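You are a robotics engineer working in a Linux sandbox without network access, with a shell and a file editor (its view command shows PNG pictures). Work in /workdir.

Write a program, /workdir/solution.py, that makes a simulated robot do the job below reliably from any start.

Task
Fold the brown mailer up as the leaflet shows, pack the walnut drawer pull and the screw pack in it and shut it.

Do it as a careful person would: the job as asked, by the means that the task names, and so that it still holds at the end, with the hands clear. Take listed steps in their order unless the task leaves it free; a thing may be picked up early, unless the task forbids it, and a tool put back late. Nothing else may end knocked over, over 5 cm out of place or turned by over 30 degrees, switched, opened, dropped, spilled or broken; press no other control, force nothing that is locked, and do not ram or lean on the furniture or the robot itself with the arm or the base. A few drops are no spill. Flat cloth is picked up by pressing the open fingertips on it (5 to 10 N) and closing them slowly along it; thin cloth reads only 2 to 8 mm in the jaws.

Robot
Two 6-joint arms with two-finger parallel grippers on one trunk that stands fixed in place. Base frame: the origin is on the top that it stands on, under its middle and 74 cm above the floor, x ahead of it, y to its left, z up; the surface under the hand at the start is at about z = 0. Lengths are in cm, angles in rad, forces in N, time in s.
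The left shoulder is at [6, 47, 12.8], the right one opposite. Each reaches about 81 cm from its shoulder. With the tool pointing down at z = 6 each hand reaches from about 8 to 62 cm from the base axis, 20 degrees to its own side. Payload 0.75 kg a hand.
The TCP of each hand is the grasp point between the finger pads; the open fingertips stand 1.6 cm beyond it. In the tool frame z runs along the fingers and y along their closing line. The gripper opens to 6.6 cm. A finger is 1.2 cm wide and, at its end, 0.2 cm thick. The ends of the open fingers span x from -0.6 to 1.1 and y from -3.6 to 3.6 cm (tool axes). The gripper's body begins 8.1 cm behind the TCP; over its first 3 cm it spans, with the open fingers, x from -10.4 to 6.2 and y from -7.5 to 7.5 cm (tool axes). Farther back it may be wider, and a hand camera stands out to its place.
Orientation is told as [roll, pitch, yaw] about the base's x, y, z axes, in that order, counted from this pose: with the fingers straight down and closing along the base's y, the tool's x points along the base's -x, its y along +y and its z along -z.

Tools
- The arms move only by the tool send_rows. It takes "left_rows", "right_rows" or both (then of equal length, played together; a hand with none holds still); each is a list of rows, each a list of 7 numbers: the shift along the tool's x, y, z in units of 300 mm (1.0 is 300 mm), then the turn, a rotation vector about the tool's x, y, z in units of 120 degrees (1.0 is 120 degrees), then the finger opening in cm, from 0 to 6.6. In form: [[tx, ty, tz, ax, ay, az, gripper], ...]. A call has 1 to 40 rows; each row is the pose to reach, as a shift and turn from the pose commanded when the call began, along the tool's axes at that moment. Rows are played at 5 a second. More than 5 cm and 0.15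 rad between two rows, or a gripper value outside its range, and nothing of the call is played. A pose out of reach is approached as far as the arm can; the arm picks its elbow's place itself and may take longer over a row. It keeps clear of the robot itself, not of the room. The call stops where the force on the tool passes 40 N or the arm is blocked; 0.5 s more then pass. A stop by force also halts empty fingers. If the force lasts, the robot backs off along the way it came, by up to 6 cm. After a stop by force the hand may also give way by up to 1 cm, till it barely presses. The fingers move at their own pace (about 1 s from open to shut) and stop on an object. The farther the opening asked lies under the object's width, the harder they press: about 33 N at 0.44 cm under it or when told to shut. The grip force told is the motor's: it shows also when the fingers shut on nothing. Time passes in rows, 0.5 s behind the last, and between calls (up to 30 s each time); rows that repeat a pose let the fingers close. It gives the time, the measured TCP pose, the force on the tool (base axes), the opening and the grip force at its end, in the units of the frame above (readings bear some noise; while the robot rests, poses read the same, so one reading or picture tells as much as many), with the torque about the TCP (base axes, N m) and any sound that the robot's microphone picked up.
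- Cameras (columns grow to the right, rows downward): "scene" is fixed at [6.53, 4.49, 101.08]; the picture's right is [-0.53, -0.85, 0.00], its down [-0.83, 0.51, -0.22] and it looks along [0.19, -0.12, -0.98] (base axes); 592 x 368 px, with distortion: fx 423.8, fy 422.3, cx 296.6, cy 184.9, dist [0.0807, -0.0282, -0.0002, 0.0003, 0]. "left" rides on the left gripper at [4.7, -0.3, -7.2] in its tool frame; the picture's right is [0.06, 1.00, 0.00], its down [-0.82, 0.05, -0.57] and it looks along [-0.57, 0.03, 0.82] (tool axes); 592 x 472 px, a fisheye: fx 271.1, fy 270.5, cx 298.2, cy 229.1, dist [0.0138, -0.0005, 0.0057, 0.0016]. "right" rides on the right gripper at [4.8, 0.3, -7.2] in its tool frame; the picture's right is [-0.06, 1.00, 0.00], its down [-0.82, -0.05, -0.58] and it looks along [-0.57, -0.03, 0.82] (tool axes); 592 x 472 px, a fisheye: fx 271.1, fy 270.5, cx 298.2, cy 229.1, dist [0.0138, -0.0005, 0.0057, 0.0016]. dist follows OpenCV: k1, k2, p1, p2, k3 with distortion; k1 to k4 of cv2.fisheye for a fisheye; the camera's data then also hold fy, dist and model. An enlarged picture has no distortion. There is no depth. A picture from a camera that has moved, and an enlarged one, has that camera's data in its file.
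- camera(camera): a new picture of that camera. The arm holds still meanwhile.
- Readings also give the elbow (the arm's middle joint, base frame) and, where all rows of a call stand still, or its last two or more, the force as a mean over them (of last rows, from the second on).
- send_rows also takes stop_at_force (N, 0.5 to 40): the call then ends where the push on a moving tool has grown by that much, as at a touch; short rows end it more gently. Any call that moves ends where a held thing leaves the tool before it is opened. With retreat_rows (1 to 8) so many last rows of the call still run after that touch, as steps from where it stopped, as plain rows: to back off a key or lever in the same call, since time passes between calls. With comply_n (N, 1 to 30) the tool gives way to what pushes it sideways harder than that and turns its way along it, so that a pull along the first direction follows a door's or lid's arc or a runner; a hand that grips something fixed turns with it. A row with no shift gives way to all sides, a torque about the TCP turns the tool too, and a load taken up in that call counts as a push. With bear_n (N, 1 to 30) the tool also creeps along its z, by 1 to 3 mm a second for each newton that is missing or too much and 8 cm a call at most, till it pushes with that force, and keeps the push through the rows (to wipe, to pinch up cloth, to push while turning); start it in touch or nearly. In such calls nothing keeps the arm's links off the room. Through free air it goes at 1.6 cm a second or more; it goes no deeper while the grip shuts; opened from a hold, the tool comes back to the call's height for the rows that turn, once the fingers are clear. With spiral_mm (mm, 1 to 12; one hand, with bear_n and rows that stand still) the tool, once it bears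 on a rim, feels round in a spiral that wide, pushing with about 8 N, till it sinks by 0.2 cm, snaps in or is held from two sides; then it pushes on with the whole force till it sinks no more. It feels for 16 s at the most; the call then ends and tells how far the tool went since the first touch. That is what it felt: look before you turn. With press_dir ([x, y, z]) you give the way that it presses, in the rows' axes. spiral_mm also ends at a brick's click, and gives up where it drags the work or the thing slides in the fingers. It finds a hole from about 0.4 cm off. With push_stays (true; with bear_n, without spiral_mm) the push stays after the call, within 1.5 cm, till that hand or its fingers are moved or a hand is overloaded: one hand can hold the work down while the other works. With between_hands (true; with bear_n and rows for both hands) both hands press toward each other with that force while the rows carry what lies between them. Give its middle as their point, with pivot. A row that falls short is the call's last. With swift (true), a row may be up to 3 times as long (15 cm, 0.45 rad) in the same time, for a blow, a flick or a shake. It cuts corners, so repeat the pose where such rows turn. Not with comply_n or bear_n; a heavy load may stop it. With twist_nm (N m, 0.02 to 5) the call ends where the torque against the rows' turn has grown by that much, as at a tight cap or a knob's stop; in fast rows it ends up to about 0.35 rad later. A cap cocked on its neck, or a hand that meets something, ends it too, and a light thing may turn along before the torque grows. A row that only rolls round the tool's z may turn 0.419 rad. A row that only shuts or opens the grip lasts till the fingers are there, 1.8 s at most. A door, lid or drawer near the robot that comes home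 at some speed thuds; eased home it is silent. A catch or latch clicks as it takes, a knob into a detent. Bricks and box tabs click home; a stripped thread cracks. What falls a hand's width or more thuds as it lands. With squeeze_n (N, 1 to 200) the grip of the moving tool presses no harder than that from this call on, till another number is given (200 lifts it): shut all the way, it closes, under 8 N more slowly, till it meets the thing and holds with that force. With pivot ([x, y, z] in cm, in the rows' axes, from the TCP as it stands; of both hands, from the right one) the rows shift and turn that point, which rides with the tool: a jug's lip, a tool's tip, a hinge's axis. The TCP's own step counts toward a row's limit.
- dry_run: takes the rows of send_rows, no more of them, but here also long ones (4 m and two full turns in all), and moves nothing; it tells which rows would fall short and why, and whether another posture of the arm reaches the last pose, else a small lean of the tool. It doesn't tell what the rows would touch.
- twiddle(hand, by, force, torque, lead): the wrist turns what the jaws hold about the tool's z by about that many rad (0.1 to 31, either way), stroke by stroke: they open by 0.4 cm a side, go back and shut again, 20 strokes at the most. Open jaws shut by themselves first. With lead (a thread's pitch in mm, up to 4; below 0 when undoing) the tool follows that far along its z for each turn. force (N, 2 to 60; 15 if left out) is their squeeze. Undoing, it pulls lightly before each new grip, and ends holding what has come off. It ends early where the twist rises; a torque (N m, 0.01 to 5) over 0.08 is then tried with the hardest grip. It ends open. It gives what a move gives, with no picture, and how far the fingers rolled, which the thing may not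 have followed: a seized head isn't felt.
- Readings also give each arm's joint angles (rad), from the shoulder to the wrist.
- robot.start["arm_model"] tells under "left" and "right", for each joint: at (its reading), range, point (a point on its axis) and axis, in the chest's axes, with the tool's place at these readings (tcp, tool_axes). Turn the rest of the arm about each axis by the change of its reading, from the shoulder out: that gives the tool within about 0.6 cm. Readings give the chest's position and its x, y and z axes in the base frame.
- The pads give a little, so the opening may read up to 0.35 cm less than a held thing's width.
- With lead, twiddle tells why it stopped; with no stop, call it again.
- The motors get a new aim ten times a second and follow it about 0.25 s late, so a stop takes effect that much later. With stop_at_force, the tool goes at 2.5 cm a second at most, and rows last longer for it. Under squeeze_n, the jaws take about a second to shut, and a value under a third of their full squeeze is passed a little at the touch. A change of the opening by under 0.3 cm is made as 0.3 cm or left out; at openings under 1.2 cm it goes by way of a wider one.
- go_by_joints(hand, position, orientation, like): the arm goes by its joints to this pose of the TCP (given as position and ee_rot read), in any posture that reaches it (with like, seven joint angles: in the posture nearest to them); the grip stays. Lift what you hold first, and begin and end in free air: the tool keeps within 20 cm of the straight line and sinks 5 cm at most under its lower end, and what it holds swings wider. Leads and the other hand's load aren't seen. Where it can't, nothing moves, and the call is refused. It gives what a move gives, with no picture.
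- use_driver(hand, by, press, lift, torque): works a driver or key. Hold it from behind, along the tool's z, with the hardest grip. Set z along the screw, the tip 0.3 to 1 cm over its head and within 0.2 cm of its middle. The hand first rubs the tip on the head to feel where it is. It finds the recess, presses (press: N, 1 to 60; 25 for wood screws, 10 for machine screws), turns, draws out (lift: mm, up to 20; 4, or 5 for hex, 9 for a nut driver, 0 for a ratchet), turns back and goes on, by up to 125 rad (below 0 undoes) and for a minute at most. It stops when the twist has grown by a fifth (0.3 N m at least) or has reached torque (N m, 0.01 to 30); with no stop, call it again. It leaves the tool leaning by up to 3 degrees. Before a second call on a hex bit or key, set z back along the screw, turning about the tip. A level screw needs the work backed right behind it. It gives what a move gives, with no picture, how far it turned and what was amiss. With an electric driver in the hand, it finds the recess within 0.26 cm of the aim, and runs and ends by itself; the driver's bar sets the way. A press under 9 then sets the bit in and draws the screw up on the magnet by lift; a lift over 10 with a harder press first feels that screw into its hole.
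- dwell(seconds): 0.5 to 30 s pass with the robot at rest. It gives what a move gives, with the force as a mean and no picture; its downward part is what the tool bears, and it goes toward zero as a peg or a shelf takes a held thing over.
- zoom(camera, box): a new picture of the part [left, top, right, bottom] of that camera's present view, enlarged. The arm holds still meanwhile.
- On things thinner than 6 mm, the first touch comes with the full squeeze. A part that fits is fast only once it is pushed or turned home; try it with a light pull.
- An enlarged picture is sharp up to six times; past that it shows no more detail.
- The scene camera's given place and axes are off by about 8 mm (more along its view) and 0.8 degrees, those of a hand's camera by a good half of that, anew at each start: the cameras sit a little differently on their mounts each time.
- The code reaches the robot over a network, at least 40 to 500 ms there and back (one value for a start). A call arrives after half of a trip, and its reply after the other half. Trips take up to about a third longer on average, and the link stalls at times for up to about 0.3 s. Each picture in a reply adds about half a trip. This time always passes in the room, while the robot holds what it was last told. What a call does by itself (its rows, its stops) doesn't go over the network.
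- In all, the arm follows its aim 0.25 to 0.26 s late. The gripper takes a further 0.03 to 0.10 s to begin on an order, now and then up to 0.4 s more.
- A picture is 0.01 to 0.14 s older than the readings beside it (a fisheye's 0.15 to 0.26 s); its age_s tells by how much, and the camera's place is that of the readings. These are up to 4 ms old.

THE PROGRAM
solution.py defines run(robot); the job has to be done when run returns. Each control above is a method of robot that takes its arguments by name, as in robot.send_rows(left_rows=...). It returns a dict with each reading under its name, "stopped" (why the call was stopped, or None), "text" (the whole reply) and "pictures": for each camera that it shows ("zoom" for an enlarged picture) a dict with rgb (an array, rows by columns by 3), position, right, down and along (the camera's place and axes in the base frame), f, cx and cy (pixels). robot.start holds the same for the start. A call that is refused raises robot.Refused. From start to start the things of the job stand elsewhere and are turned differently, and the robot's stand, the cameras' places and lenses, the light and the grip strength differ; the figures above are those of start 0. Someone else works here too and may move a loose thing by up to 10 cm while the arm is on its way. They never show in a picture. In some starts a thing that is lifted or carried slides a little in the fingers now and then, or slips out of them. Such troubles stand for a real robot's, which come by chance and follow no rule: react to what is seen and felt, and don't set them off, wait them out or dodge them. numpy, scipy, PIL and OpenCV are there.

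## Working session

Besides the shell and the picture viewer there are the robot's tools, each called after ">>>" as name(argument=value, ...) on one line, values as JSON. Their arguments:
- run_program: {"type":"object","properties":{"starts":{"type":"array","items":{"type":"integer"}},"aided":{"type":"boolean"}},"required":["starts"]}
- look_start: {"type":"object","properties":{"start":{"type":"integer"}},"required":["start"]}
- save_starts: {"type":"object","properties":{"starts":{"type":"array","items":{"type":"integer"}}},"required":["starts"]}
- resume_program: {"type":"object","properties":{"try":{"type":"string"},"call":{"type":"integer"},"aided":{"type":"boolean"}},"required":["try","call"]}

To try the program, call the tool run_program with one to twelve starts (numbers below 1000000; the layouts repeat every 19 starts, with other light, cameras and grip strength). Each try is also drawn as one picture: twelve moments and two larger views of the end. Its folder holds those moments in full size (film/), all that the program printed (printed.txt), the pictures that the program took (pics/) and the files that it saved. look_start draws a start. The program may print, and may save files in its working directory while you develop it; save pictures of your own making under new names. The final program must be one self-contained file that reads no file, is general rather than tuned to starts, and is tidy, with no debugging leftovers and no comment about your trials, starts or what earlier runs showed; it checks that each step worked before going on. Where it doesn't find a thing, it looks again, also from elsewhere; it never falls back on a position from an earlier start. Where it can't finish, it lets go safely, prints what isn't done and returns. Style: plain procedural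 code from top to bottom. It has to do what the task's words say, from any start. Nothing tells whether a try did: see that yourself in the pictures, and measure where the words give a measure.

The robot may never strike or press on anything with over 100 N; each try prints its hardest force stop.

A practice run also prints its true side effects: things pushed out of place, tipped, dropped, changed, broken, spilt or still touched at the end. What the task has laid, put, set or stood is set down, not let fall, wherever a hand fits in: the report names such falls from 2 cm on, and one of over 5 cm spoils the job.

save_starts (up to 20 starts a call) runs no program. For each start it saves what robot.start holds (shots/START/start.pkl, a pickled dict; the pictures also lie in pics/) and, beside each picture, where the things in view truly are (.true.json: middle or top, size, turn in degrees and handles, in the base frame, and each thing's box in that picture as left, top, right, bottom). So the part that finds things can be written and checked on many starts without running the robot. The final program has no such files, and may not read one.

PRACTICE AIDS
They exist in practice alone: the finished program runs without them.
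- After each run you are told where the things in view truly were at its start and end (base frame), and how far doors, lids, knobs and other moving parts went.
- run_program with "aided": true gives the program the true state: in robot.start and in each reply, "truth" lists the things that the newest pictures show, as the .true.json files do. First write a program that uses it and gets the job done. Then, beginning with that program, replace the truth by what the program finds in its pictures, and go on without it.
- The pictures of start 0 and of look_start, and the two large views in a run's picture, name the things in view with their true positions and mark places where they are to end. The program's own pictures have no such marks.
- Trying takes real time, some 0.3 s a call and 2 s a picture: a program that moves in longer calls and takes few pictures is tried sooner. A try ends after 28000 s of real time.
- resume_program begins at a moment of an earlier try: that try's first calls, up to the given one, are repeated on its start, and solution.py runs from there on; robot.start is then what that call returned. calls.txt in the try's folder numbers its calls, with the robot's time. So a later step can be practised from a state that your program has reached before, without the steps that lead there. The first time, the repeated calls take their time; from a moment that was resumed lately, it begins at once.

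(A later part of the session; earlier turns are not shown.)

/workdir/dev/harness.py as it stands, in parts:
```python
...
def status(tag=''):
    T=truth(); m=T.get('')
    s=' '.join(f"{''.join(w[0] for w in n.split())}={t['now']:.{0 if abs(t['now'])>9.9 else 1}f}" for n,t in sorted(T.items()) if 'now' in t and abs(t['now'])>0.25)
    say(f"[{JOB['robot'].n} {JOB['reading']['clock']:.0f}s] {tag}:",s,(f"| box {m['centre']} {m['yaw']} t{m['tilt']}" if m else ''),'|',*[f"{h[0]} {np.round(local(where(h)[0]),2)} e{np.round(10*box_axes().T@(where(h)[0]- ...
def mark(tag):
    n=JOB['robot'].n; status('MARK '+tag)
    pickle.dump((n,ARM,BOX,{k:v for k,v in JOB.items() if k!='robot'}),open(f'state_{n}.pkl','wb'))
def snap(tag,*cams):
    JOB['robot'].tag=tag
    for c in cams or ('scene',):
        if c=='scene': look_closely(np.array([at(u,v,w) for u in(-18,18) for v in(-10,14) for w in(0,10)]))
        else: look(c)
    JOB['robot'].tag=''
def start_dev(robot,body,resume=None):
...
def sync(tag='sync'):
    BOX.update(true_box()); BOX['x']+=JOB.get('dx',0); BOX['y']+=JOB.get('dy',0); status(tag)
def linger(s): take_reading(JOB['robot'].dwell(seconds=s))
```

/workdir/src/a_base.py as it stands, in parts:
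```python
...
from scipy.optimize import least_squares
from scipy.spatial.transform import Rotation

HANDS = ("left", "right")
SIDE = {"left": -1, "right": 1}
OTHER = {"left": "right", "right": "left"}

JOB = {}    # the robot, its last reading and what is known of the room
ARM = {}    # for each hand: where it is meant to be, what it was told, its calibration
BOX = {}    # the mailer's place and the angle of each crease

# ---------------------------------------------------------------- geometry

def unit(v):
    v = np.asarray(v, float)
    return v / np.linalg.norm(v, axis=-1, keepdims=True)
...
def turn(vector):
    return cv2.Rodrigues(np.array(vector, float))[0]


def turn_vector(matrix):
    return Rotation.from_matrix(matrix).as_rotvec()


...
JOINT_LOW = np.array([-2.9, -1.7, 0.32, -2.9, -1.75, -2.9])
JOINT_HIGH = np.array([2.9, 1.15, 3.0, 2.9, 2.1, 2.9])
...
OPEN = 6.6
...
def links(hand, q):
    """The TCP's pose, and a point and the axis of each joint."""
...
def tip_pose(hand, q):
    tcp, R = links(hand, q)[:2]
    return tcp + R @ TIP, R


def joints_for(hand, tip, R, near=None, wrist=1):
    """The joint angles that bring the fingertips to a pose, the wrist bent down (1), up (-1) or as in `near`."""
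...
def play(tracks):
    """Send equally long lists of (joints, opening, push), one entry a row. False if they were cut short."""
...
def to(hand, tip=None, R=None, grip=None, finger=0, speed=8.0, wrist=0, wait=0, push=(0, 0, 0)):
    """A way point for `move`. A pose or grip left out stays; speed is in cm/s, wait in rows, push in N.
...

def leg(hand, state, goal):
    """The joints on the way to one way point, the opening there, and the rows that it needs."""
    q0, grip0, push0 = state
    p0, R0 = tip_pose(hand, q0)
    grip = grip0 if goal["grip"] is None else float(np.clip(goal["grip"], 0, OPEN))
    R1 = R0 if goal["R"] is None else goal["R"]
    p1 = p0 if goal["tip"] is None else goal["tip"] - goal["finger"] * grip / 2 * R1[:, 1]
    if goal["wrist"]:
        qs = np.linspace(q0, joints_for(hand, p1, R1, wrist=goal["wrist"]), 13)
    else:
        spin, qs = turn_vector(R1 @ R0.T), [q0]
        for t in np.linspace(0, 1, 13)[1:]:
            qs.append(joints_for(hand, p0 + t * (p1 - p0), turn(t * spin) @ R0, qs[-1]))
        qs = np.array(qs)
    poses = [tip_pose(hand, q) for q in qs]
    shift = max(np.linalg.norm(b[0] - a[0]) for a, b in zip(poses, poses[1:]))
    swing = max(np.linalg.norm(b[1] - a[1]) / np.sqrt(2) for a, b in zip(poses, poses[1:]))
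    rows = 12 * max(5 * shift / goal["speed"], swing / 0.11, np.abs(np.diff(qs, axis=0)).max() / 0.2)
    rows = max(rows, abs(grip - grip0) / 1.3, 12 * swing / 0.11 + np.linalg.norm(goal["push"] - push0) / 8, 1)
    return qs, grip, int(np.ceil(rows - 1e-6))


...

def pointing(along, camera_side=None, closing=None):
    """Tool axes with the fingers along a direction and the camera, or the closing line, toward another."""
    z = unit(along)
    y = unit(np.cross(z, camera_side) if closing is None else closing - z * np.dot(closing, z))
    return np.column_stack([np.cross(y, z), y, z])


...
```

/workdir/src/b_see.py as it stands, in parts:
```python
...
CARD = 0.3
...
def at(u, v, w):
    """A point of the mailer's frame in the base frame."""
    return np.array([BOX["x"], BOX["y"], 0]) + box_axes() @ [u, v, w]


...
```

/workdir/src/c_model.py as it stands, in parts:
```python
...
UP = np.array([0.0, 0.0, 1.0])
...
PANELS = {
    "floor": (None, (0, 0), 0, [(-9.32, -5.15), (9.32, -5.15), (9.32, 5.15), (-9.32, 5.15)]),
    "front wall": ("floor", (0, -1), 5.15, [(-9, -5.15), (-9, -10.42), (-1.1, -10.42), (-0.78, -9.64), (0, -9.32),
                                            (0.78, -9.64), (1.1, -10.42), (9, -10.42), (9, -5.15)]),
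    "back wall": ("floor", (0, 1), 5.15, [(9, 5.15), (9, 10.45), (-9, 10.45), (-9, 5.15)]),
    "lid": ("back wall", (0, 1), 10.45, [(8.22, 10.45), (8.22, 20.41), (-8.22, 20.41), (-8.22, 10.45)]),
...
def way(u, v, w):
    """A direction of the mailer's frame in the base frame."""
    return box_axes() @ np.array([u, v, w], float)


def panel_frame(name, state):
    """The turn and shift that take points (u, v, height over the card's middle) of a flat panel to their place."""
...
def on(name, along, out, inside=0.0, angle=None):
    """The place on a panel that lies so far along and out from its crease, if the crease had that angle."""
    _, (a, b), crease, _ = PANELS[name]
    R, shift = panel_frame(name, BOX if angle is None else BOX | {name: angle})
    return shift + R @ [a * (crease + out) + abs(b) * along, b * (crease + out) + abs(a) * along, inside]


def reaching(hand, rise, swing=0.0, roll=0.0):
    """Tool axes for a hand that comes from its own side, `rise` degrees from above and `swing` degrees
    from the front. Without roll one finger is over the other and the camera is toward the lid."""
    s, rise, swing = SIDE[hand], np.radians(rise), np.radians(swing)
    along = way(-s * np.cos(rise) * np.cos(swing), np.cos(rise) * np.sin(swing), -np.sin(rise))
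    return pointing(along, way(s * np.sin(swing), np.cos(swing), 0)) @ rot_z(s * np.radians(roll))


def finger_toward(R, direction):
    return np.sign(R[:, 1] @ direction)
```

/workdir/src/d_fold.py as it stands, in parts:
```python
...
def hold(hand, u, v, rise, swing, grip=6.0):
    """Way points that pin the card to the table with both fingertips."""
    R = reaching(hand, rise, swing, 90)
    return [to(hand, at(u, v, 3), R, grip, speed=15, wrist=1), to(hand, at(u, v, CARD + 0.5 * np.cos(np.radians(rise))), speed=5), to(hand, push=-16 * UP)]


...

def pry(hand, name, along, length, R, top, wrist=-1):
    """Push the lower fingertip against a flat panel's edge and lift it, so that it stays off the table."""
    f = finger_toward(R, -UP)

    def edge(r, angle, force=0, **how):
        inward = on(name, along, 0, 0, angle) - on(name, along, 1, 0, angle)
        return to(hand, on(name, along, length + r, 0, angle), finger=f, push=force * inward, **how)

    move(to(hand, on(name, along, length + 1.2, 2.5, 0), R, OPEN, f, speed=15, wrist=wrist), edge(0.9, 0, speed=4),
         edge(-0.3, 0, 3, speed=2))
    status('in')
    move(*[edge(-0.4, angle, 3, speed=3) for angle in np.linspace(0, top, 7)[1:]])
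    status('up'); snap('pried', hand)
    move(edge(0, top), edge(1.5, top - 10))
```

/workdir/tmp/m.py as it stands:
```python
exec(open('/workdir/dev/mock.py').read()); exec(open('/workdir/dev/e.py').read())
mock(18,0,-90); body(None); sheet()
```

```bash
cd /workdir; python3 - <<'EOF'
s=open('src/a_base.py').read()
a=s.index('def leg(hand'); b=s.index('def pointing(')
s=s[:a]+'''def leg(hand, states, goal):
    """The joints on the way to one way point, the share of the time at which each is passed,
    the opening at the end, and the rows that it needs."""
    q0, grip0, push0 = states[hand]
    p0, R0 = tip_pose(hand, q0)
    grip = grip0 if goal["grip"] is None else float(np.clip(goal["grip"], 0, OPEN))
    R1 = R0 if goal["R"] is None else goal["R"]
    p1 = p0 if goal["tip"] is None else goal["tip"] - goal["finger"] * grip / 2 * R1[:, 1]
    if goal["wrist"]:
        qs = free_path(hand, states, joints_for(hand, p1, R1, wrist=goal["wrist"]), max(grip, grip0))
    else:
        spin, qs = turn_vector(R1 @ R0.T), [q0]
        for t in np.linspace(0, 1, 13)[1:]:
            qs.append(joints_for(hand, p0 + t * (p1 - p0), turn(t * spin) @ R0, qs[-1]))
        qs = np.array(qs)
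    steps = np.abs(np.diff(qs, axis=0)).max(1)
    if steps.max() > 1.5 or (qs < JOINT_LOW - 0.1).any() or (qs > JOINT_HIGH + 0.1).any():
        raise Trouble(f"the {hand} arm cannot follow its path")
    poses = [tip_pose(hand, q) for q in qs]
    rows = np.cumsum([0] + [max(5 * np.linalg.norm(b[0] - a[0]) / goal["speed"], np.linalg.norm(b[1] - a[1]) / 0.165,
                                step / 0.2, 1e-6) for a, b, step in zip(poses, poses[1:], steps)])
    needed = max(rows[-1] + np.linalg.norm(goal["push"] - push0) / 8, abs(grip - grip0) / 1.3, 1)
    return qs, rows / rows[-1], grip, int(np.ceil(needed - 0.02))


def move(*points):
    """Pass through way points; two joined with | are reached together."""
    tracks = {h: [(ARM[h]["q"], ARM[h]["grip"], ARM[h]["push"])] for h in HANDS}
    for point in points:
        legs = {h: leg(h, {k: track[-1] for k, track in tracks.items()}, goal) for h, goal in point.items()}
        n = max(rows for *_, rows in legs.values())
        shares = np.minimum(np.arange(1, n + max(goal["wait"] for goal in point.values()) + 1) / n, 1)
        for h in HANDS:
            state = _, grip0, push0 = tracks[h][-1]
            for t in shares:
                if h in point:
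                    qs, times, grip, _ = legs[h]
                    q = np.array([np.interp(t, times, joint) for joint in qs.T])
                    state = q, (1 - t) * grip0 + t * grip, (1 - t) * push0 + t * point[h]["push"]
                tracks[h].append(state)
    return play({h: tracks[h][1:] for h in HANDS if any(h in point for point in points)})


'''+s[b:]
s=s.replace('''

# ---------------------------------------------------------------- geometry
''','''

class Trouble(Exception):
    """Something keeps the job from going on."""


# ---------------------------------------------------------------- geometry
''')
open('src/a_base.py','w').write(s)
s=open('src/c_model.py').read()
s+='''def card_points():
    """Points along the edges of all panels, as they stand now."""
    points = []
    for name, (*_, outline) in PANELS.items():
        R, shift = panel_frame(name, BOX)
        for a, b in zip(outline, outline[1:] + outline[:1]):
            points.append(np.linspace(a, b, int(np.hypot(*np.subtract(a, b)) / 1.5) + 1, endpoint=False) @ R[:, :2].T + shift)
    return np.concatenate(points)


# ---------------------------------------------------------------- ways through free air

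def hand_balls(hand, q, grip):
    """Middles and radii of balls that cover a hand."""
    balls = [(4.7, 0, -8, 2.2), (-8.5, 0, -11.8, 3.5), (-4.5, 0, -11.8, 3.3), (0, 0, -14, 3.6), (0, 0, -20, 4)]
    for f in (-1, 1):
        balls += [(0.25, f * grip / 2, 1, 0.7), (0, f * (grip / 2 + 0.7), -1.5, 1.5), (0, f * (grip / 2 + 1), -4.5, 2.6),
                  (0, f * 6, -8.6, 2.3), (0, f * 2.5, -8.6, 2.6)]
    balls, (tcp, R) = np.array(balls), links(hand, q)[:2]
    return tcp + balls[:, :3] @ R.T, balls[:, 3]


def free_path(hand, states, goal, grip):
    """Joints from here to a goal. The arm draws back as far as it must to keep clear of everything."""
    start, card = states[hand][0], card_points()
    others, other_radii = hand_balls(OTHER[hand], *states[OTHER[hand]][:2])

    def room(q):
        middles, radii = hand_balls(hand, q, grip)
        x, y, z = middles.T
        gaps = [z, cdist(middles, card).min(1), (cdist(middles, others) - other_radii).min(1) - 1,
                np.hypot(x, y) - POLE_RADIUS, FREE_AHEAD + 0.5 * z - x]
        return np.minimum(np.min(gaps - radii, axis=1), 4.0)

    best = None
    for share, back in [(0, 0)] + [(share, back) for share in (0.12, 0.25, 0.4, 0.6, 0.8, 1) for back in (0, 1)]:
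        a, b = start.copy(), goal.copy()
        for q in (a, b):
            q[:3] += share * ([SIDE[hand] * 0.8 if back else q[0], -0.9, 1.9] - q[:3])
        qs = np.concatenate([np.linspace(start, a, 6)[:-1], np.linspace(a, b, 17), np.linspace(b, goal, 6)[1:]])
        gaps = np.array([room(q) for q in qs])
        gone = np.r_[0, np.cumsum(np.abs(np.diff(qs, axis=0)) @ [4, 4, 3, 1.5, 2, 0.7])][:, None]
        wanted = np.minimum(np.minimum(gaps[0] + gone, gaps[-1] + gone[-1] - gone), 4.0)
        cost = np.max(wanted - gaps) + 1.5 * share
        if best is None or cost < best[0]:
            best = cost, qs
        if best[0] < 1.5 * share + 0.2:
            break
    return best[1]


'''
open('src/c_model.py','w').write(s)
s=open('src/a_base.py').read()
s=s.replace('from scipy.spatial.transform','from scipy.spatial.distance import cdist\nfrom scipy.spatial.transform')
s=s.replace('''
JOB = {} ''','''POLE_RADIUS = 4.0   # the room that the camera pole on the base axis needs
FREE_AHEAD = 42.0   # the table is used up to this x; the leaflet stands beyond it

JOB = {} ''')
open('src/a_base.py','w').write(s)
s=open('src/d_fold.py').read()
a=s.index('def pry(')
s=s[:a]+'''def pry(hand, name, along, length, R, top, wrist=-1, grip=OPEN, force=3):
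    """Push the lower fingertip against a flat panel's edge and lift it, so that it stays off the table."""
    f = finger_toward(R, -UP)

    def edge(r, angle, force=0, height=0, **how):
        inward = on(name, along, 0, 0, angle) - on(name, along, 1, 0, angle)
        return to(hand, on(name, along, length + r + 0.5 * abs(inward @ R[:, 0]), height, angle), R, grip, f, push=force * inward, **how)

    move(edge(1.2, 0, height=2.5, speed=18, wrist=wrist), edge(0.9, 0, speed=4), edge(-0.3, 0, force, speed=2))
    status('in')
    move(*[edge(-0.4, angle, force, speed=3) for angle in np.linspace(0, top, 7)[1:]])
    status('up'); snap('pried', hand)
    move(edge(0, top), edge(1.5, top - 10))


def touch(hand, name, along, out, angle, R, finger, gap=0.0, **how):
    """The way point at which a fingertip lies on a panel's outer face, with its crease at that angle."""
    inward = on(name, along, out, 1, angle) - on(name, along, out, 0, angle)
    gap += CARD / 2 + 0.5 * abs(inward @ R[:, 0]) + 0.22 * max(finger * inward @ R[:, 1], 0)
    return to(hand, on(name, along, out, -gap, angle), R, finger=finger, **how)


'''
open('src/d_fold.py','w').write(s)
EOF
cat > dev/e.py <<'EOF'
L,Rr='left','right'
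def keyed(hand,a,keys):
    K=np.array(keys,float); return reaching(hand,*[np.interp(a,K[:,0],k) for k in K.T[1:]])
def body(robot):
    W='front wall'
    move(to(Rr,at(20,-8,10),speed=15))
    move(*hold(L,-6.5,2.8,65,-20,4.5)); sync()
    keys=((60,45,35,180),(155,37,41,138))
    R0=keyed(Rr,0,keys); f=finger_toward(R0,-UP)
    pry(Rr,W,7.0,5.27,R0,42,grip=3,force=4); sync('rest')
    move(to(Rr,at(7,-12,0.1),finger=f,speed=5),to(Rr,at(7,-10.3,0.1),finger=f,speed=3)); status('under'); snap('under',Rr)
    def B(a,r=4.6): return touch(Rr,W,7.0,r,a,keyed(Rr,a,keys),f,speed=4)
    for a in(20,35,60,90,112,135,153):
        move(B(a,np.interp(a,(20,60),(4.9,4.5)))); BOX[W]=a; status(f'{a}')
        if a in(60,153): snap(f'{a}',L)
    linger(12); status('held')
    move(*[B(a) for a in(135,112,90,70)]); BOX[W]=90; sync('let go')
    move(to(Rr,tip_pose(Rr,ARM[Rr]['q'])[0]+way(10,0,3))); snap('end',L,'scene'); mark('front')
def run(robot): start_dev(robot,body,'/workdir/runs/016_start7/state_40.pkl')
EOF
cat dev/off.py; time python3 tmp/m.py; ./mk dev/e.py
```

```text
# offline access to the program's functions
import glob,sys
sys.path.insert(0,'/workdir/tmp')
for _f in sorted(glob.glob('/workdir/src/*.py'))+['/workdir/dev/harness.py']: exec(compile(open(_f).read(),_f,'exec'))
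from mont import montage
def restore(e):
    ARM.clear(); ARM.update(copy.deepcopy(e['ARM'])); BOX.clear(); BOX.update(copy.deepcopy(e['BOX'])); JOB.update(copy.deepcopy(e['JOB'])); JOB['reading']=e['r'] if 'left_position' in e['r'] else e['reading']
def loadlog(d): return pickle.load(open(f'/workdir/runs/{d}/log.pkl','rb'))
def loadcam(d,e):
    restore(e); p=dict(e['pic']); p['rgb']=cv2.imread(f"/workdir/runs/{d}/{p['file']}")[...,::-1].copy(); return develop(e['kw']['camera'],p)
def etruth(e): return {t['name'].replace('brown mailer','').strip():t for t in e['r'].get('truth',[])}
in: 18.2s [-0.6  0.6  1.3] [ 1.6 -0.6  0.6] rq5=0.06 rpole=3.76 | l.fin-/f-0.0 l.fin+/bw-0.0 r.fin-/fw-0.3
up: 2.4s [-0.6  0.6  1.3] [ 1.8 -0.5  0.4] rpole=4.64 | l.fin-/f-0.0 l.fin+/bw-0.0
under: 2.0s [-0.6  0.6  1.3] [ 1.6 -0.5  0.6] rpole=4.63 | l.fin-/f-0.0 l.fin+/bw-0.0 r.fin-/fw-0.3
20: 0.4s [-0.6  0.6  1.3] [ 1.7 -0.5  0.5] rpole=4.68 | l.fin-/f-0.0 l.fin+/bw-0.0 r.fin-/fw-0.4 r.fin-/rfe-0.0
35: 0.4s [-0.6  0.6  1.3] [ 1.7 -0.5  0.5] rpole=4.75 | l.fin-/f-0.0 l.fin+/bw-0.0 r.fin-/fw-0.4 r.fin-/rfe-0.2
60: 0.6s [-0.6  0.6  1.3] [ 1.8 -0.5  0.4] rpole=4.94 | l.fin-/f-0.0 l.fin+/bw-0.0 r.fin-/fw-0.3 r.fin-/rfe-0.1
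90: 0.6s [-0.6  0.6  1.3] [ 1.7 -0.5  0.2]  | l.fin-/f-0.0 l.fin+/bw-0.0
112: 0.4s [-0.6  0.6  1.3] [ 1.6 -0.5  0.1]  | l.fin-/f-0.0 l.fin+/bw-0.0
135: 0.6s [-0.6  0.6  1.3] [ 1.4 -0.6  0.1]  | l.fin-/f-0.0 l.fin+/bw-0.0
153: 0.4s [-0.6  0.6  1.3] [ 1.3 -0.6  0.1]  | l.fin-/f-0.0 l.fin-/fw-0.0 l.fin+/bw-0.0
held: 0.0s [-0.6  0.6  1.3] [ 1.3 -0.6  0.1]  | l.fin-/f-0.0 l.fin-/fw-0.0 l.fin+/bw-0.0
front: 3.2s [-0.6  0.6  1.3] [ 1.9 -0.6  0.1]  | l.fin-/f-0.0 l.fin+/bw-0.0
real	0m3.122s
user	0m2.357s
sys	0m0.294s
```

```bash
cd /workdir; sed -i 's/hold(L,-6.5,2.8,65,-20,4.5)/hold(L,-6.5,3.6,65,-20,4.5)/' dev/e.py; ./mk dev/e.py
```

```text
(no output)
```

>>> resume_program(try="016_start7", call=40, aided=true)

```text
start 7: the program ran to its end; ended at 97 s after 23 calls; force stops 0; side effects: order box is still touched; order box back is still touched; picture: runs/018_start7/film.png
truly, at the start (base frame, cm): brown mailer middle [22.4, 2.1, 0.2], turned -79.0 degrees; walnut drawer pull middle [21.8, -26.9, 1.3], turned -45.0 degrees; brown mailer inside top [22.8, 2.2, 0.3], turned -79.0 degrees; screw pack middle [35.0, -23.5, 1.1], turned -108.0 degrees; brown mailer lid middle [37.6, 4.9, 0.2], turned to -0.0 degrees (shut 90.0, open 0.0); brown mailer back wall middle [30.1, 3.5, 0.2], turned to -0.0 degrees (shut 90.0, open 0.0); brown mailer right lid wing middle [39.5, -5.0, 0.2], turned to 0.0 degrees (shut 90.0, open 0.0); brown mailer right back ear middle [32.0, -7.5, 0.2], turned to 0.0 degrees (shut 90.0, open 0.0); brown mailer tuck flap middle [44.7, 6.3, 0.2], turned to -0.0 degrees (shut 90.0, open 0.0); brown mailer left lid wing middle [35.8, 14.9, 0.2], turned to 0.0 degrees (shut 90.0, open 0.0); brown mailer left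 back ear middle [27.9, 14.5, 0.2], turned to 0.0 degrees (shut 90.0, open 0.0); brown mailer right outer wall middle [24.6, -9.7, 0.2], turned to -0.0 degrees (shut 90.0, open 0.0); brown mailer right wall top middle [25.2, -12.7, 0.2], turned to -0.0 degrees (shut 90.0, open 0.0); brown mailer left outer wall middle [20.2, 13.9, 0.2], turned to -0.0 degrees (shut 90.0, open 0.0); brown mailer right inner wall middle [25.7, -15.5, 0.2], turned to 0.0 degrees (shut 90.0, open 0.0); mailer leaflet middle [61.2, 6.6, 13.3], turned -93.0 degrees
truly, at the end (base frame, cm): brown mailer middle [17.9, 0.0, 0.2], turned -89.0 degrees; walnut drawer pull middle [21.8, -26.9, 1.3], turned -45.0 degrees; brown mailer inside top [18.3, 0.1, 0.3], turned -89.0 degrees; screw pack middle [35.0, -23.5, 1.1], turned -108.0 degrees; brown mailer left back ear middle [25.4, 11.4, 0.2], turned to 0.1 degrees (shut 90.0, open 0.0); brown mailer left outer wall middle [17.7, 12.0, 0.2], turned to 0.1 degrees (shut 90.0, open 0.0); brown mailer back wall middle [25.7, 0.2, 0.2], turned to 0.0 degrees (shut 90.0, open 0.0); brown mailer left wall top middle [17.7, 15.0, 0.2], turned to 0.0 degrees (shut 90.0, open 0.0); brown mailer right front ear middle [10.4, -11.3, 0.2], turned to 0.0 degrees (shut 90.0, open 0.0); brown mailer right inner wall middle [18.2, -17.8, 0.2], turned to -0.0 degrees (shut 90.0, open 0.0); brown mailer left inner wall middle [17.6, 17.9, 0.2], turned to -0.0 degrees (shut 90.0, open 0.0); brown mailer right wall top middle [18.2, -14.9, 0.2], turned to -0.0 degrees (shut 90.0, open 0.0); brown mailer left lid wing middle [33.3, 10.4, 0.2], turned to 0.1 degrees (shut 90.0, open 0.0); brown mailer left front ear middle [10.1, 11.1, 0.2], turned to 0.0 degrees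 (shut 90.0, open 0.0); brown mailer right outer wall middle [18.1, -11.9, 0.2], turned to 0.1 degrees (shut 90.0, open 0.0); brown mailer front wall middle [10.1, -0.1, 0.2], turned to 0.2 degrees (shut 90.0, open 0.0)
truly, parts that move: brown mailer lid turns from 90 (shut) to 0 (open) degrees: -0 at the start, -0 to 0.1 on the way, 0 at the end; brown mailer back wall turns from 90 (shut) to 0 (open) degrees: -0 at the start, -0 to -0 on the way, 0 at the end; brown mailer right lid wing turns from 90 (shut) to 0 (open) degrees: 0 at the start, 0 to 0 on the way, 0 at the end; brown mailer right back ear turns from 90 (shut) to 0 (open) degrees: 0 at the start, 0 to 0 on the way, 0 at the end; brown mailer tuck flap turns from 90 (shut) to 0 (open) degrees: -0 at the start, -0 to -0 on the way, -0 at the end; brown mailer left lid wing turns from 90 (shut) to 0 (open) degrees: 0 at the start, 0 to 0.1 on the way, 0.1 at the end; brown mailer left back ear turns from 90 (shut) to 0 (open) degrees: 0 at the start, 0 to 0.1 on the way, 0.1 at the end; brown mailer right outer wall turns from 90 (shut) to 0 (open) degrees: -0 at the start, -0 to 0.1 on the way, 0.1 at the end
```

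```bash
cd /workdir; ./see 3 500
```

```text
runs/018_start7
[42 51s] sync:  | box [17.6, 0.0, 0.2] -90.0 t0 | l [-6.61  3.65  0.48] e[-1  0  0] g4.53 r [20.06 -8.03  9.88] e[ 1  0 -1] g0.00
[44 66s] in:  | box [17.8, 0.0, 0.2] -90.0 t0 | l [-6.64  3.71  0.47] e[-1  1  0] g4.53 r [  6.09 -10.15   1.45] e[ 0 -2  2] g3.17
[45 69s] up:  | box [17.9, 0.0, 0.2] -89.0 t0 | l [-6.69  3.79  0.46] e[-2  2  0] g4.53 r [ 6.68 -6.54  4.18] e[ 5 18 -5] g3.10
[47 70s] rest:  | box [17.9, 0.0, 0.2] -89.0 t0 | l [-6.63  3.61  0.47] e[-2  2  0] g4.53 r [  6.08 -10.98   4.89] e[ 1  0 -1] g3.10
[48 72s] under:  | box [17.9, 0.0, 0.2] -89.0 t0 | l [-6.64  3.61  0.47] e[-2  2  0] g4.53 r [  6.04 -10.4    1.34] e[-1 -7  2] g3.12
[50 73s] 20:  | box [17.9, 0.0, 0.2] -89.0 t0 | l [-6.64  3.61  0.47] e[-2  2  0] g4.53 r [ 6.18 -9.29  2.71] e[1 0 1] g3.10
[51 74s] 35:  | box [17.9, 0.0, 0.2] -89.0 t0 | l [-6.64  3.61  0.47] e[-2  2  0] g4.53 r [ 6.32 -8.59  3.59] e[2 1 0] g3.10
[52 75s] 60:  | box [17.9, 0.0, 0.2] -89.0 t0 | l [-6.64  3.61  0.47] e[-2  2  0] g4.53 r [ 6.22 -7.22  4.79] e[ 1  0 -1] g3.10
[54 77s] 90:  | box [17.9, 0.0, 0.2] -89.0 t0 | l [-6.64  3.61  0.47] e[-2  2  0] g4.53 r [ 5.91 -5.42  5.79] e[-1  0  1] g3.10
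[55 78s] 112:  | box [17.9, 0.0, 0.2] -89.0 t0 | l [-6.64  3.61  0.47] e[-2  2  0] g4.53 r [ 5.96 -3.78  5.6 ] e[0 1 0] g3.10
[56 79s] 135:  | box [17.9, 0.0, 0.2] -89.0 t0 | l [-6.64  3.61  0.47] e[-2  2  0] g4.53 r [ 5.84 -2.36  4.65] e[0 0 0] g3.10
[57 80s] 153:  | box [17.9, 0.0, 0.2] -89.0 t0 | l [-6.64  3.61  0.47] e[-2  2  0] g4.53 r [ 5.87 -1.63  3.34] e[ 0  0 -1] g3.10
[59 93s] held:  | box [17.9, 0.0, 0.2] -89.0 t0 | l [-6.65  3.6   0.47] e[-2  2  0] g4.53 r [ 6.   -1.54  3.2 ] e[ 2  1 -2] g3.10
[60 95s] let go:  | box [17.9, 0.0, 0.2] -89.0 t0 | l [-6.65  3.6   0.47] e[-2  2  0] g4.53 r [ 6.21 -6.69  5.3 ] e[ 1  0 -1] g3.10
[63 97s] MARK front:  | box [17.9, 0.0, 0.2] -89.0 t0 | l [-6.65  3.6   0.47] e[-2  2  0] g4.53 r [16.03 -6.75  8.25] e[-1  0 -1] g3.10
```

View /workdir/tmp/a.png

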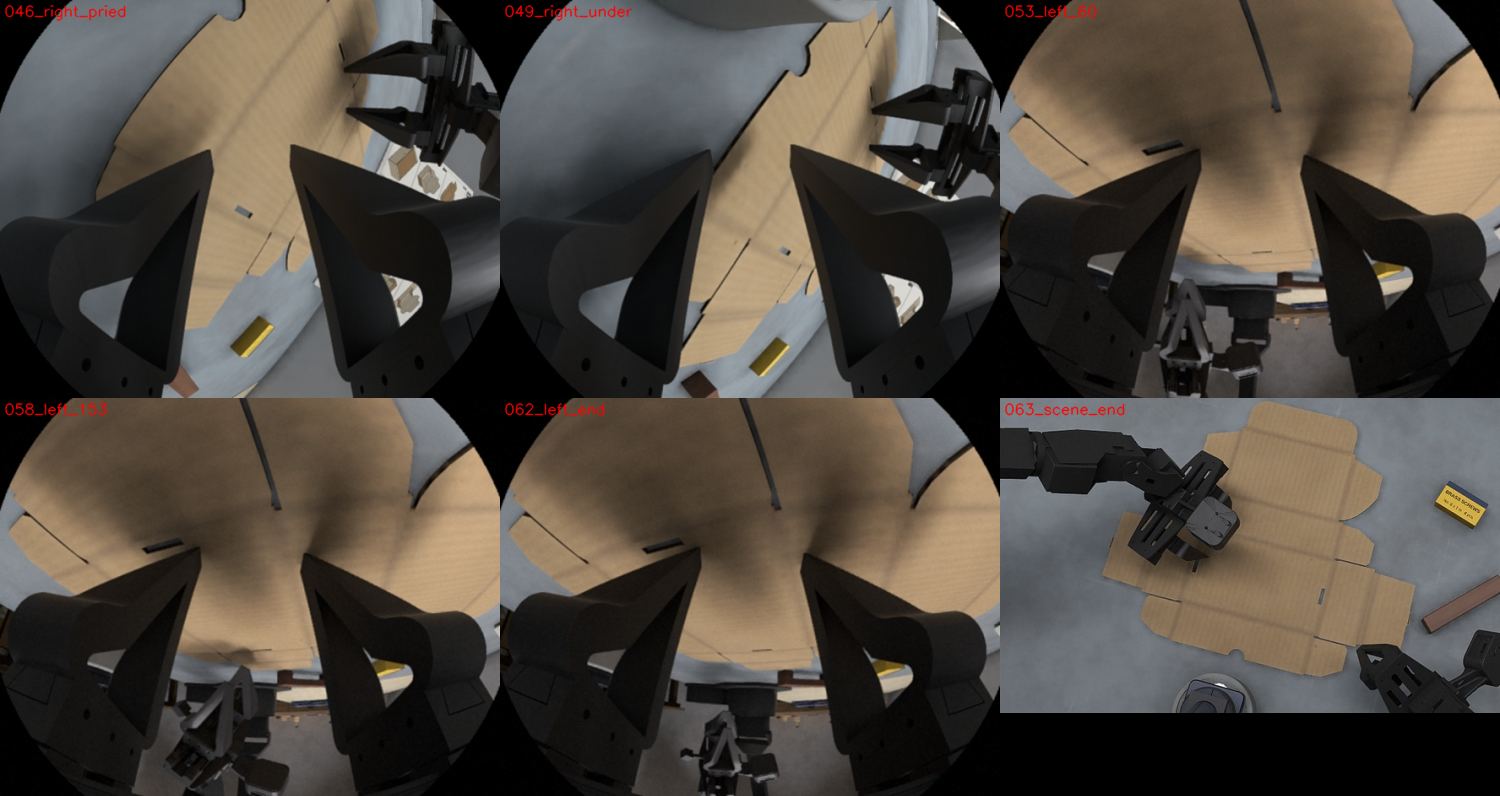

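```bash
cd /workdir; python3 - <<'EOF'
s=open('src/d_fold.py').read()
s=s.replace('''    def edge(r, angle, force=0, height=0, **how):''','''    def edge(r, angle, force=0, down=0, height=0, **how):''')
s=s.replace('push=force * inward, **how)','push=force * inward - down * UP, **how)')
s=s.replace("edge(0.9, 0, speed=4), edge(-0.3, 0, force, speed=2))","edge(0.9, 0, 0, 2, speed=4), edge(-0.3, 0, force, 3, speed=2, wait=1))")
s=s.replace("""    move(*[edge(-0.4, angle, force, speed=3) for angle in np.linspace(0, top, 7)[1:]])
    status('up'); snap('pried', hand)""","""    for angle in np.linspace(0, top, 4)[1:]:
        move(edge(-0.4, angle - top / 6, force, speed=3), edge(-0.4, angle, force, speed=3)); status('up')""")
open('src/d_fold.py','w').write(s)
s=open('dev/e.py').read()
s=s.replace("    pry(Rr,W,7.0,5.27,R0,42,grip=3,force=4); sync('rest')\n","""    for R1 in (R0,reaching(Rr,55,50,180),reaching(Rr,65,70,180)):
        pry(Rr,W,7.0,5.27,R1,42,grip=3,force=4); sync('rest')
        if BOX[W]>5: break
    else: return
""").replace("move(to(Rr,at(7,-12,0.1),finger=f,speed=5)","move(to(Rr,at(7,-12,0.1),R0,finger=f,speed=5)")
open('dev/e.py','w').write(s)
EOF
python3 tmp/m.py | cut -c1-100; ./mk dev/e.py
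```

```text
in: 18.4s [-0.6  0.6  1.3] [ 1.6 -0.6  0.6] rq5=0.06 rpole=3.76 | l.fin-/f-0.0 l.fin+/bw-0.0 r.fin-/
up: 0.8s [-0.6  0.6  1.3] [ 1.7 -0.6  0.5] rpole=4.64 | l.fin-/f-0.0 l.fin+/bw-0.0
up: 0.8s [-0.6  0.6  1.3] [ 1.7 -0.5  0.5] rpole=4.67 | l.fin-/f-0.0 l.fin+/bw-0.0
up: 0.8s [-0.6  0.6  1.3] [ 1.8 -0.5  0.4] rpole=4.75 | l.fin-/f-0.0 l.fin+/bw-0.0
in: 3.0s [-0.6  0.6  1.3] [ 2.2 -0.7  0.2] rpole=1.88 | l.fin-/f-0.0 l.fin+/bw-0.0 r.fin-/fw-0.2
up: 0.8s [-0.6  0.6  1.3] [ 2.2 -0.7  0.2] rpole=2.27 | l.fin-/f-0.0 l.fin+/bw-0.0
up: 0.8s [-0.6  0.6  1.3] [ 2.3 -0.7  0.1] rpole=2.40 | l.fin-/f-0.0 l.fin+/bw-0.0
up: 0.8s [-0.6  0.6  1.3] [ 2.3 -0.7  0.1] rpole=2.69 | l.fin-/f-0.0 l.fin+/bw-0.0
in: 4.0s [-0.6  0.6  1.3] [ 2.6 -0.9  0.2] rpole=0.55 | l.fin-/f-0.0 l.fin+/bw-0.0 r.fin-/fw-0.2
up: 0.8s [-0.6  0.6  1.3] [ 2.6 -0.9  0.1] rpole=1.11 | l.fin-/f-0.0 l.fin+/bw-0.0
up: 0.8s [-0.6  0.6  1.3] [ 2.6 -0.9  0.1] rpole=1.25 | l.fin-/f-0.0 l.fin+/bw-0.0
up: 0.8s [-0.6  0.6  1.3] [ 2.6 -0.9  0.1] rpole=1.55 | l.fin-/f-0.0 l.fin+/bw-0.0Traceback (most recent call last):
  File "/workdir/tmp/m.py", line 2, in <module>
    mock(18,0,-90); body(None); sheet()
                                ~~~~~^^
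  File "<string>", line 79, in sheet
    return _nx.concatenate(arrs, 0, dtype=dtype, casting=casting)
           ~~~~~~~~~~~~~~~^^^^^^^^^^^^^^^^^^^^^^^^^^^^^^^^^^^^^^^
ValueError: need at least one array to concatenate
```

```bash
cd /workdir; sed -i 's/,reaching(Rr,65,70,180))/)/' dev/e.py; ./mk dev/e.py
```

```text
(no output)
```

>>> resume_program(try="016_start7", call=40, aided=true)

```text
start 7: the program ran to its end; ended at 79 s after 13 calls; force stops 0; side effects: order box is still touched; order box back is still touched; picture: runs/019_start7/film.png
truly, at the start (base frame, cm): brown mailer middle [22.4, 2.1, 0.2], turned -79.0 degrees; walnut drawer pull middle [21.8, -26.9, 1.3], turned -45.0 degrees; brown mailer inside top [22.8, 2.2, 0.3], turned -79.0 degrees; screw pack middle [35.0, -23.5, 1.1], turned -108.0 degrees; brown mailer lid middle [37.6, 4.9, 0.2], turned to -0.0 degrees (shut 90.0, open 0.0); brown mailer back wall middle [30.1, 3.5, 0.2], turned to -0.0 degrees (shut 90.0, open 0.0); brown mailer right lid wing middle [39.5, -5.0, 0.2], turned to 0.0 degrees (shut 90.0, open 0.0); brown mailer right back ear middle [32.0, -7.5, 0.2], turned to 0.0 degrees (shut 90.0, open 0.0); brown mailer tuck flap middle [44.7, 6.3, 0.2], turned to -0.0 degrees (shut 90.0, open 0.0); brown mailer left lid wing middle [35.8, 14.9, 0.2], turned to 0.0 degrees (shut 90.0, open 0.0); brown mailer left back ear middle [27.9, 14.5, 0.2], turned to 0.0 degrees (shut 90.0, open 0.0); brown mailer right outer wall middle [24.6, -9.7, 0.2], turned to -0.0 degrees (shut 90.0, open 0.0); brown mailer right wall top middle [25.2, -12.7, 0.2], turned to -0.0 degrees (shut 90.0, open 0.0); brown mailer left outer wall middle [20.2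, 13.9, 0.2], turned to -0.0 degrees (shut 90.0, open 0.0); brown mailer right inner wall middle [25.7, -15.5, 0.2], turned to 0.0 degrees (shut 90.0, open 0.0); mailer leaflet middle [61.2, 6.6, 13.3], turned -93.0 degrees
truly, at the end (base frame, cm): brown mailer middle [19.7, -0.6, 0.2], turned -78.0 degrees; walnut drawer pull middle [21.8, -26.9, 1.3], turned -45.0 degrees; brown mailer inside top [20.1, -0.5, 0.3], turned -78.0 degrees; screw pack middle [35.0, -23.5, 1.1], turned -108.0 degrees; brown mailer left back ear middle [24.9, 11.9, 0.2], turned to 0.1 degrees (shut 90.0, open 0.0); brown mailer left outer wall middle [17.2, 11.2, 0.2], turned to 0.1 degrees (shut 90.0, open 0.0); brown mailer back wall middle [27.3, 1.0, 0.2], turned to 0.0 degrees (shut 90.0, open 0.0); brown mailer left wall top middle [16.6, 14.1, 0.2], turned to 0.0 degrees (shut 90.0, open 0.0); brown mailer front wall middle [12.1, -2.2, 0.2], turned to -0.0 degrees (shut 90.0, open 0.0); brown mailer right front ear middle [14.4, -13.1, 0.2], turned to 0.0 degrees (shut 90.0, open 0.0); brown mailer left inner wall middle [16.0, 16.9, 0.2], turned to 0.0 degrees (shut 90.0, open 0.0); brown mailer left lid wing middle [32.8, 12.5, 0.2], turned to 0.1 degrees (shut 90.0, open 0.0); brown mailer left front ear middle [9.9, 8.8, 0.2], turned to 0.0 degrees (shut 90.0, open 0.0); brown mailer lid middle [34.8, 2.5, 0.2], turned to 0.0 degrees (shut 90.0, open 0.0); brown mailer right outer wall middle [22.1, -12.3, 0.2], turned to 0.2 degrees (shut 90.0, open 0.0); brown mailer right wall top middle [22.7, -15.3, 0.2], turned to -0.0 degrees (shut 90.0, open 0.0)
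truly, parts that move: brown mailer lid turns from 90 (shut) to 0 (open) degrees: -0 at the start, -0 to 0.1 on the way, 0 at the end; brown mailer back wall turns from 90 (shut) to 0 (open) degrees: -0 at the start, -0 to -0 on the way, 0 at the end; brown mailer right lid wing turns from 90 (shut) to 0 (open) degrees: 0 at the start, 0 to 0 on the way, 0 at the end; brown mailer right back ear turns from 90 (shut) to 0 (open) degrees: 0 at the start, 0 to 0 on the way, 0 at the end; brown mailer tuck flap turns from 90 (shut) to 0 (open) degrees: -0 at the start, -0 to -0 on the way, -0 at the end; brown mailer left lid wing turns from 90 (shut) to 0 (open) degrees: 0 at the start, 0 to 0.1 on the way, 0.1 at the end; brown mailer left back ear turns from 90 (shut) to 0 (open) degrees: 0 at the start, 0 to 0.1 on the way, 0.1 at the end; brown mailer right outer wall turns from 90 (shut) to 0 (open) degrees: -0 at the start, -0 to 0.2 on the way, 0.2 at the end
```

```bash
cd /workdir; ./see 3 500
```

```text
runs/019_start7
[42 51s] sync:  | box [17.6, 0.0, 0.2] -90.0 t0 | l [-6.57  3.63  0.49] e[-1  0  0] g4.51 r [20.06 -8.04  9.92] e[ 1  0 -1] g0.00
[44 66s] in:  | box [18.6, -0.3, 0.2] -84.0 t0 | l [-6.7   3.9   0.48] e[-2  3  0] g4.51 r [ 6.15 -8.62  1.28] e[ 0 13  1] g3.10
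[45 67s] up:  | box [18.7, -0.3, 0.2] -84.0 t0 | l [-6.71  3.9   0.48] e[-2  3  0] g4.51 r [ 6.46 -7.34  2.28] e[ 3 23 -2] g3.10
[46 68s] up:  | box [18.7, -0.3, 0.2] -84.0 t0 | l [-6.71  3.9   0.48] e[-2  3  0] g4.51 r [ 6.67 -7.08  3.18] e[ 5 21 -5] g3.10
[47 70s] up:  | box [18.7, -0.3, 0.2] -84.0 t0 | l [-6.71  3.9   0.48] e[-2  3  0] g4.51 r [ 6.7  -6.53  4.15] e[ 6 19 -5] g3.10
[48 71s] rest:  | box [18.7, -0.3, 0.2] -84.0 t0 | l [-6.68  3.51  0.49] e[-2  3  0] g4.51 r [  4.75 -12.23   4.96] e[2 0 0] g3.10
[49 74s] in:  | box [19.5, -0.6, 0.2] -79.0 t0 | l [-6.75  3.74  0.48] e[-2  5  0] g4.53 r [ 6.54 -8.37  1.03] e[ 2 10  0] g3.10
[50 75s] up:  | box [19.7, -0.6, 0.2] -78.0 t0 | l [-6.77  3.77  0.47] e[-3  6  0] g4.53 r [ 7.15 -6.86  2.07] e[ 8 23 -2] g3.10
[51 77s] up:  | box [19.7, -0.6, 0.2] -78.0 t0 | l [-6.77  3.76  0.47] e[-3  6  0] g4.53 r [ 7.18 -6.68  3.09] e[ 9 20 -3] g3.10
[52 78s] up:  | box [19.7, -0.6, 0.2] -78.0 t0 | l [-6.78  3.76  0.47] e[-3  6  0] g4.53 r [ 7.11 -6.22  4.14] e[ 8 17 -3] g3.10
[53 79s] rest:  | box [19.7, -0.6, 0.2] -78.0 t0 | l [-6.85  3.53  0.47] e[-2  6  0] g4.53 r [  4.76 -11.53   4.73] e[0 1 0] g3.10
```

```bash
cd /workdir; sed -i 's/hold(L,-6.5,3.6,65,-20,4.5)/hold(L,5,3.6,58,-25,4.5)/; s/W,7.0,/W,6.5,/g; s/at(7,/at(6.5,/g' dev/e.py; sed -i 's/^mock(18,0,-90); body(None); sheet()/mock(18,0,-90); MOCK=True; body(None); SHOTS and sheet()/' tmp/m.py; sed -i 's/if BOX\[W\]>5:/if BOX[W]>5 or MOCK:/' dev/e.py; echo "MOCK=False" >> dev/harness.py; python3 tmp/m.py | cut -c1-150; ./mk dev/e.py
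```

```text
in: 13.6s [-0.7  0.7  1.3] [ 1.6 -0.6  0.6] rq5=0.10 rpole=3.39 hands=2.49 | r.fin-/fw-0.2
up: 0.8s [-0.7  0.7  1.3] [ 1.7 -0.5  0.5] rpole=4.14 |
up: 0.8s [-0.7  0.7  1.3] [ 1.7 -0.5  0.4] rpole=4.17 |
up: 0.8s [-0.7  0.7  1.3] [ 1.8 -0.5  0.4] rpole=4.26 |
under: 2.0s [-0.7  0.7  1.3] [ 1.6 -0.5  0.6] rpole=4.13 | r.fin-/fw-0.2
20: 0.4s [-0.7  0.7  1.3] [ 1.7 -0.5  0.5] rpole=4.18 | r.fin-/fw-0.4
35: 0.4s [-0.7  0.7  1.3] [ 1.7 -0.5  0.4] rpole=4.26 | r.fin-/fw-0.5
60: 0.6s [-0.7  0.7  1.3] [ 1.8 -0.5  0.3] rpole=4.46 | r.fin-/fw-0.3
90: 0.6s [-0.7  0.7  1.3] [ 1.7 -0.5  0.2]  |
112: 0.4s [-0.7  0.7  1.3] [ 1.6 -0.5  0.1] hands=3.54 |
135: 0.6s [-0.7  0.7  1.3] [ 1.4 -0.6  0.1] hands=2.40 |
153: 0.4s [-0.7  0.7  1.3] [ 1.3 -0.6  0.1] hands=1.89 | r.fin-/fw-0.0
held: 0.0s [-0.7  0.7  1.3] [ 1.3 -0.6  0.1] hands=1.89 | r.fin-/fw-0.0
front: 3.2s [-0.7  0.7  1.3] [ 1.9 -0.6  0.1] hands=2.13 |
```

>>> resume_program(try="016_start7", call=40, aided=true)

```text
start 7: the program ran to its end; ended at 72 s after 12 calls; force stops 0; side effects: order box is still touched; order box back is still touched; picture: runs/020_start7/film.png
truly, at the start (base frame, cm): brown mailer middle [22.4, 2.1, 0.2], turned -79.0 degrees; walnut drawer pull middle [21.8, -26.9, 1.3], turned -45.0 degrees; brown mailer inside top [22.8, 2.2, 0.3], turned -79.0 degrees; screw pack middle [35.0, -23.5, 1.1], turned -108.0 degrees; brown mailer lid middle [37.6, 4.9, 0.2], turned to -0.0 degrees (shut 90.0, open 0.0); brown mailer back wall middle [30.1, 3.5, 0.2], turned to -0.0 degrees (shut 90.0, open 0.0); brown mailer right lid wing middle [39.5, -5.0, 0.2], turned to 0.0 degrees (shut 90.0, open 0.0); brown mailer right back ear middle [32.0, -7.5, 0.2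], turned to 0.0 degrees (shut 90.0, open 0.0); brown mailer tuck flap middle [44.7, 6.3, 0.2], turned to -0.0 degrees (shut 90.0, open 0.0); brown mailer left lid wing middle [35.8, 14.9, 0.2], turned to 0.0 degrees (shut 90.0, open 0.0); brown mailer left back ear middle [27.9, 14.5, 0.2], turned to 0.0 degrees (shut 90.0, open 0.0); brown mailer right outer wall middle [24.6, -9.7, 0.2], turned to -0.0 degrees (shut 90.0, open 0.0); brown mailer right wall top middle [25.2, -12.7, 0.2], turned to -0.0 degrees (shut 90.0, open 0.0); brown mailer left outer wall middle [20.2, 13.9, 0.2], turned to -0.0 degrees (shut 90.0, open 0.0); brown mailer right inner wall middle [25.7, -15.5, 0.2], turned to 0.0 degrees (shut 90.0, open 0.0); mailer leaflet middle [61.2, 6.6, 13.3], turned -93.0 degrees
truly, at the end (base frame, cm): brown mailer middle [18.2, 0.1, 0.2], turned -89.0 degrees; walnut drawer pull middle [21.8, -26.9, 1.3], turned -45.0 degrees; brown mailer inside top [18.6, 0.1, 0.3], turned -89.0 degrees; screw pack middle [35.0, -23.5, 1.1], turned -108.0 degrees; brown mailer back wall middle [26.0, 0.3, 0.2], turned to 0.0 degrees (shut 90.0, open 0.0); brown mailer right front ear middle [10.8, -11.3, 0.2], turned to 0.2 degrees (shut 90.0, open 0.0); brown mailer right back ear middle [26.1, -10.9, 0.2], turned to 0.2 degrees (shut 90.0, open 0.0); brown mailer right outer wall middle [18.4, -11.9, 0.2], turned to 0.0 degrees (shut 90.0, open 0.0); brown mailer front wall middle [10.4, -0.1, 0.2], turned to -0.0 degrees (shut 90.0, open 0.0); brown mailer right wall top middle [18.5, -14.9, 0.2], turned to -0.0 degrees (shut 90.0, open 0.0); brown mailer lid middle [33.6, 0.5, 0.2], turned to -0.0 degrees (shut 90.0, open 0.0); brown mailer right lid wing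 middle [33.9, -9.6, 0.2], turned to 0.1 degrees (shut 90.0, open 0.0); brown mailer right inner wall middle [18.6, -17.8, 0.2], turned to -0.0 degrees (shut 90.0, open 0.0); brown mailer left back ear middle [25.5, 11.5, 0.2], turned to 0.1 degrees (shut 90.0, open 0.0); brown mailer left outer wall middle [17.9, 12.1, 0.2], turned to 0.6 degrees (shut 90.0, open 0.0); brown mailer left lid wing middle [33.4, 10.6, 0.2], turned to 0.2 degrees (shut 90.0, open 0.0)
truly, parts that move: brown mailer lid turns from 90 (shut) to 0 (open) degrees: -0 at the start, -0 to 0.1 on the way, -0 at the end; brown mailer back wall turns from 90 (shut) to 0 (open) degrees: -0 at the start, -0 to -0 on the way, 0 at the end; brown mailer right lid wing turns from 90 (shut) to 0 (open) degrees: 0 at the start, 0 to 0.1 on the way, 0.1 at the end; brown mailer right back ear turns from 90 (shut) to 0 (open) degrees: 0 at the start, 0 to 0.2 on the way, 0.2 at the end; brown mailer tuck flap turns from 90 (shut) to 0 (open) degrees: -0 at the start, -0 to -0 on the way, -0 at the end; brown mailer left lid wing turns from 90 (shut) to 0 (open) degrees: 0 at the start, 0 to 0.2 on the way, 0.2 at the end; brown mailer left back ear turns from 90 (shut) to 0 (open) degrees: 0 at the start, 0 to 0.1 on the way, 0.1 at the end; brown mailer right outer wall turns from 90 (shut) to 0 (open) degrees: -0 at the start, -0 to 0.1 on the way, 0 at the end
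```

```bash
cd /workdir; ./see 3 500
```

```text
runs/020_start7
[42 51s] sync:  | box [17.6, 0.0, 0.2] -90.0 t0 | l [4.86 3.6  0.52] e[-1  0  0] g4.49 r [20.07 -8.04  9.92] e[ 1  0 -1] g0.00
[43 58s] in: low=0.5 | box [17.9, 0.1, 0.2] -89.0 t0 | l [4.72 3.91 0.51] e[-3  3 -1] g4.51 r [  5.55 -10.04   1.19] e[-1 -1  0] g2.90
[44 60s] up: low=0.5 | box [18.0, 0.1, 0.2] -89.0 t0 | l [4.69 4.02 0.48] e[-3  4 -1] g4.51 r [ 5.96 -7.23  2.27] e[ 3 24 -2] g2.86
[45 61s] up: low=0.5 | box [18.0, 0.1, 0.2] -89.0 t0 | l [4.69 4.02 0.48] e[-3  4 -1] g4.51 r [ 6.17 -6.93  3.25] e[ 5 22 -4] g2.86
[46 63s] up: low=0.5 | box [18.0, 0.1, 0.2] -89.0 t0 | l [4.68 4.02 0.48] e[-3  4 -1] g4.51 r [ 6.23 -6.53  4.12] e[ 6 19 -6] g2.86
[47 64s] rest: low=0.5 | box [18.0, 0.1, 0.2] -89.0 t0 | l [4.84 3.54 0.48] e[-3  4 -1] g4.51 r [  5.65 -11.11   4.9 ] e[ 1  0 -1] g2.86
[48 67s] in: low=0.5 | box [18.0, 0.1, 0.2] -89.0 t0 | l [4.82 3.59 0.48] e[-3  5 -1] g4.51 r [ 5.64 -9.92  0.98] e[-1 -4  0] g2.95
[49 68s] up: low=0.6 | box [18.2, 0.1, 0.2] -89.0 t0 | l [4.79 3.76 0.51] e[-4  6 -1] g4.51 r [ 6.34 -6.57  2.13] e[ 6 26 -1] g2.86
[50 70s] up: low=0.6 | box [18.2, 0.1, 0.2] -89.0 t0 | l [4.79 3.76 0.51] e[-4  6 -1] g4.51 r [ 6.42 -6.53  3.05] e[ 7 22 -4] g2.86
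[51 71s] up: low=0.6 | box [18.2, 0.1, 0.2] -89.0 t0 | l [4.79 3.76 0.51] e[-4  6 -1] g4.51 r [ 6.37 -6.06  4.05] e[ 6 19 -4] g2.86
[52 72s] rest: low=0.6 | box [18.2, 0.1, 0.2] -89.0 t0 | l [4.78 3.56 0.51] e[-4  6 -1] g4.51 r [  5.82 -10.45   4.65] e[ 1 -1 -1] g2.86
```

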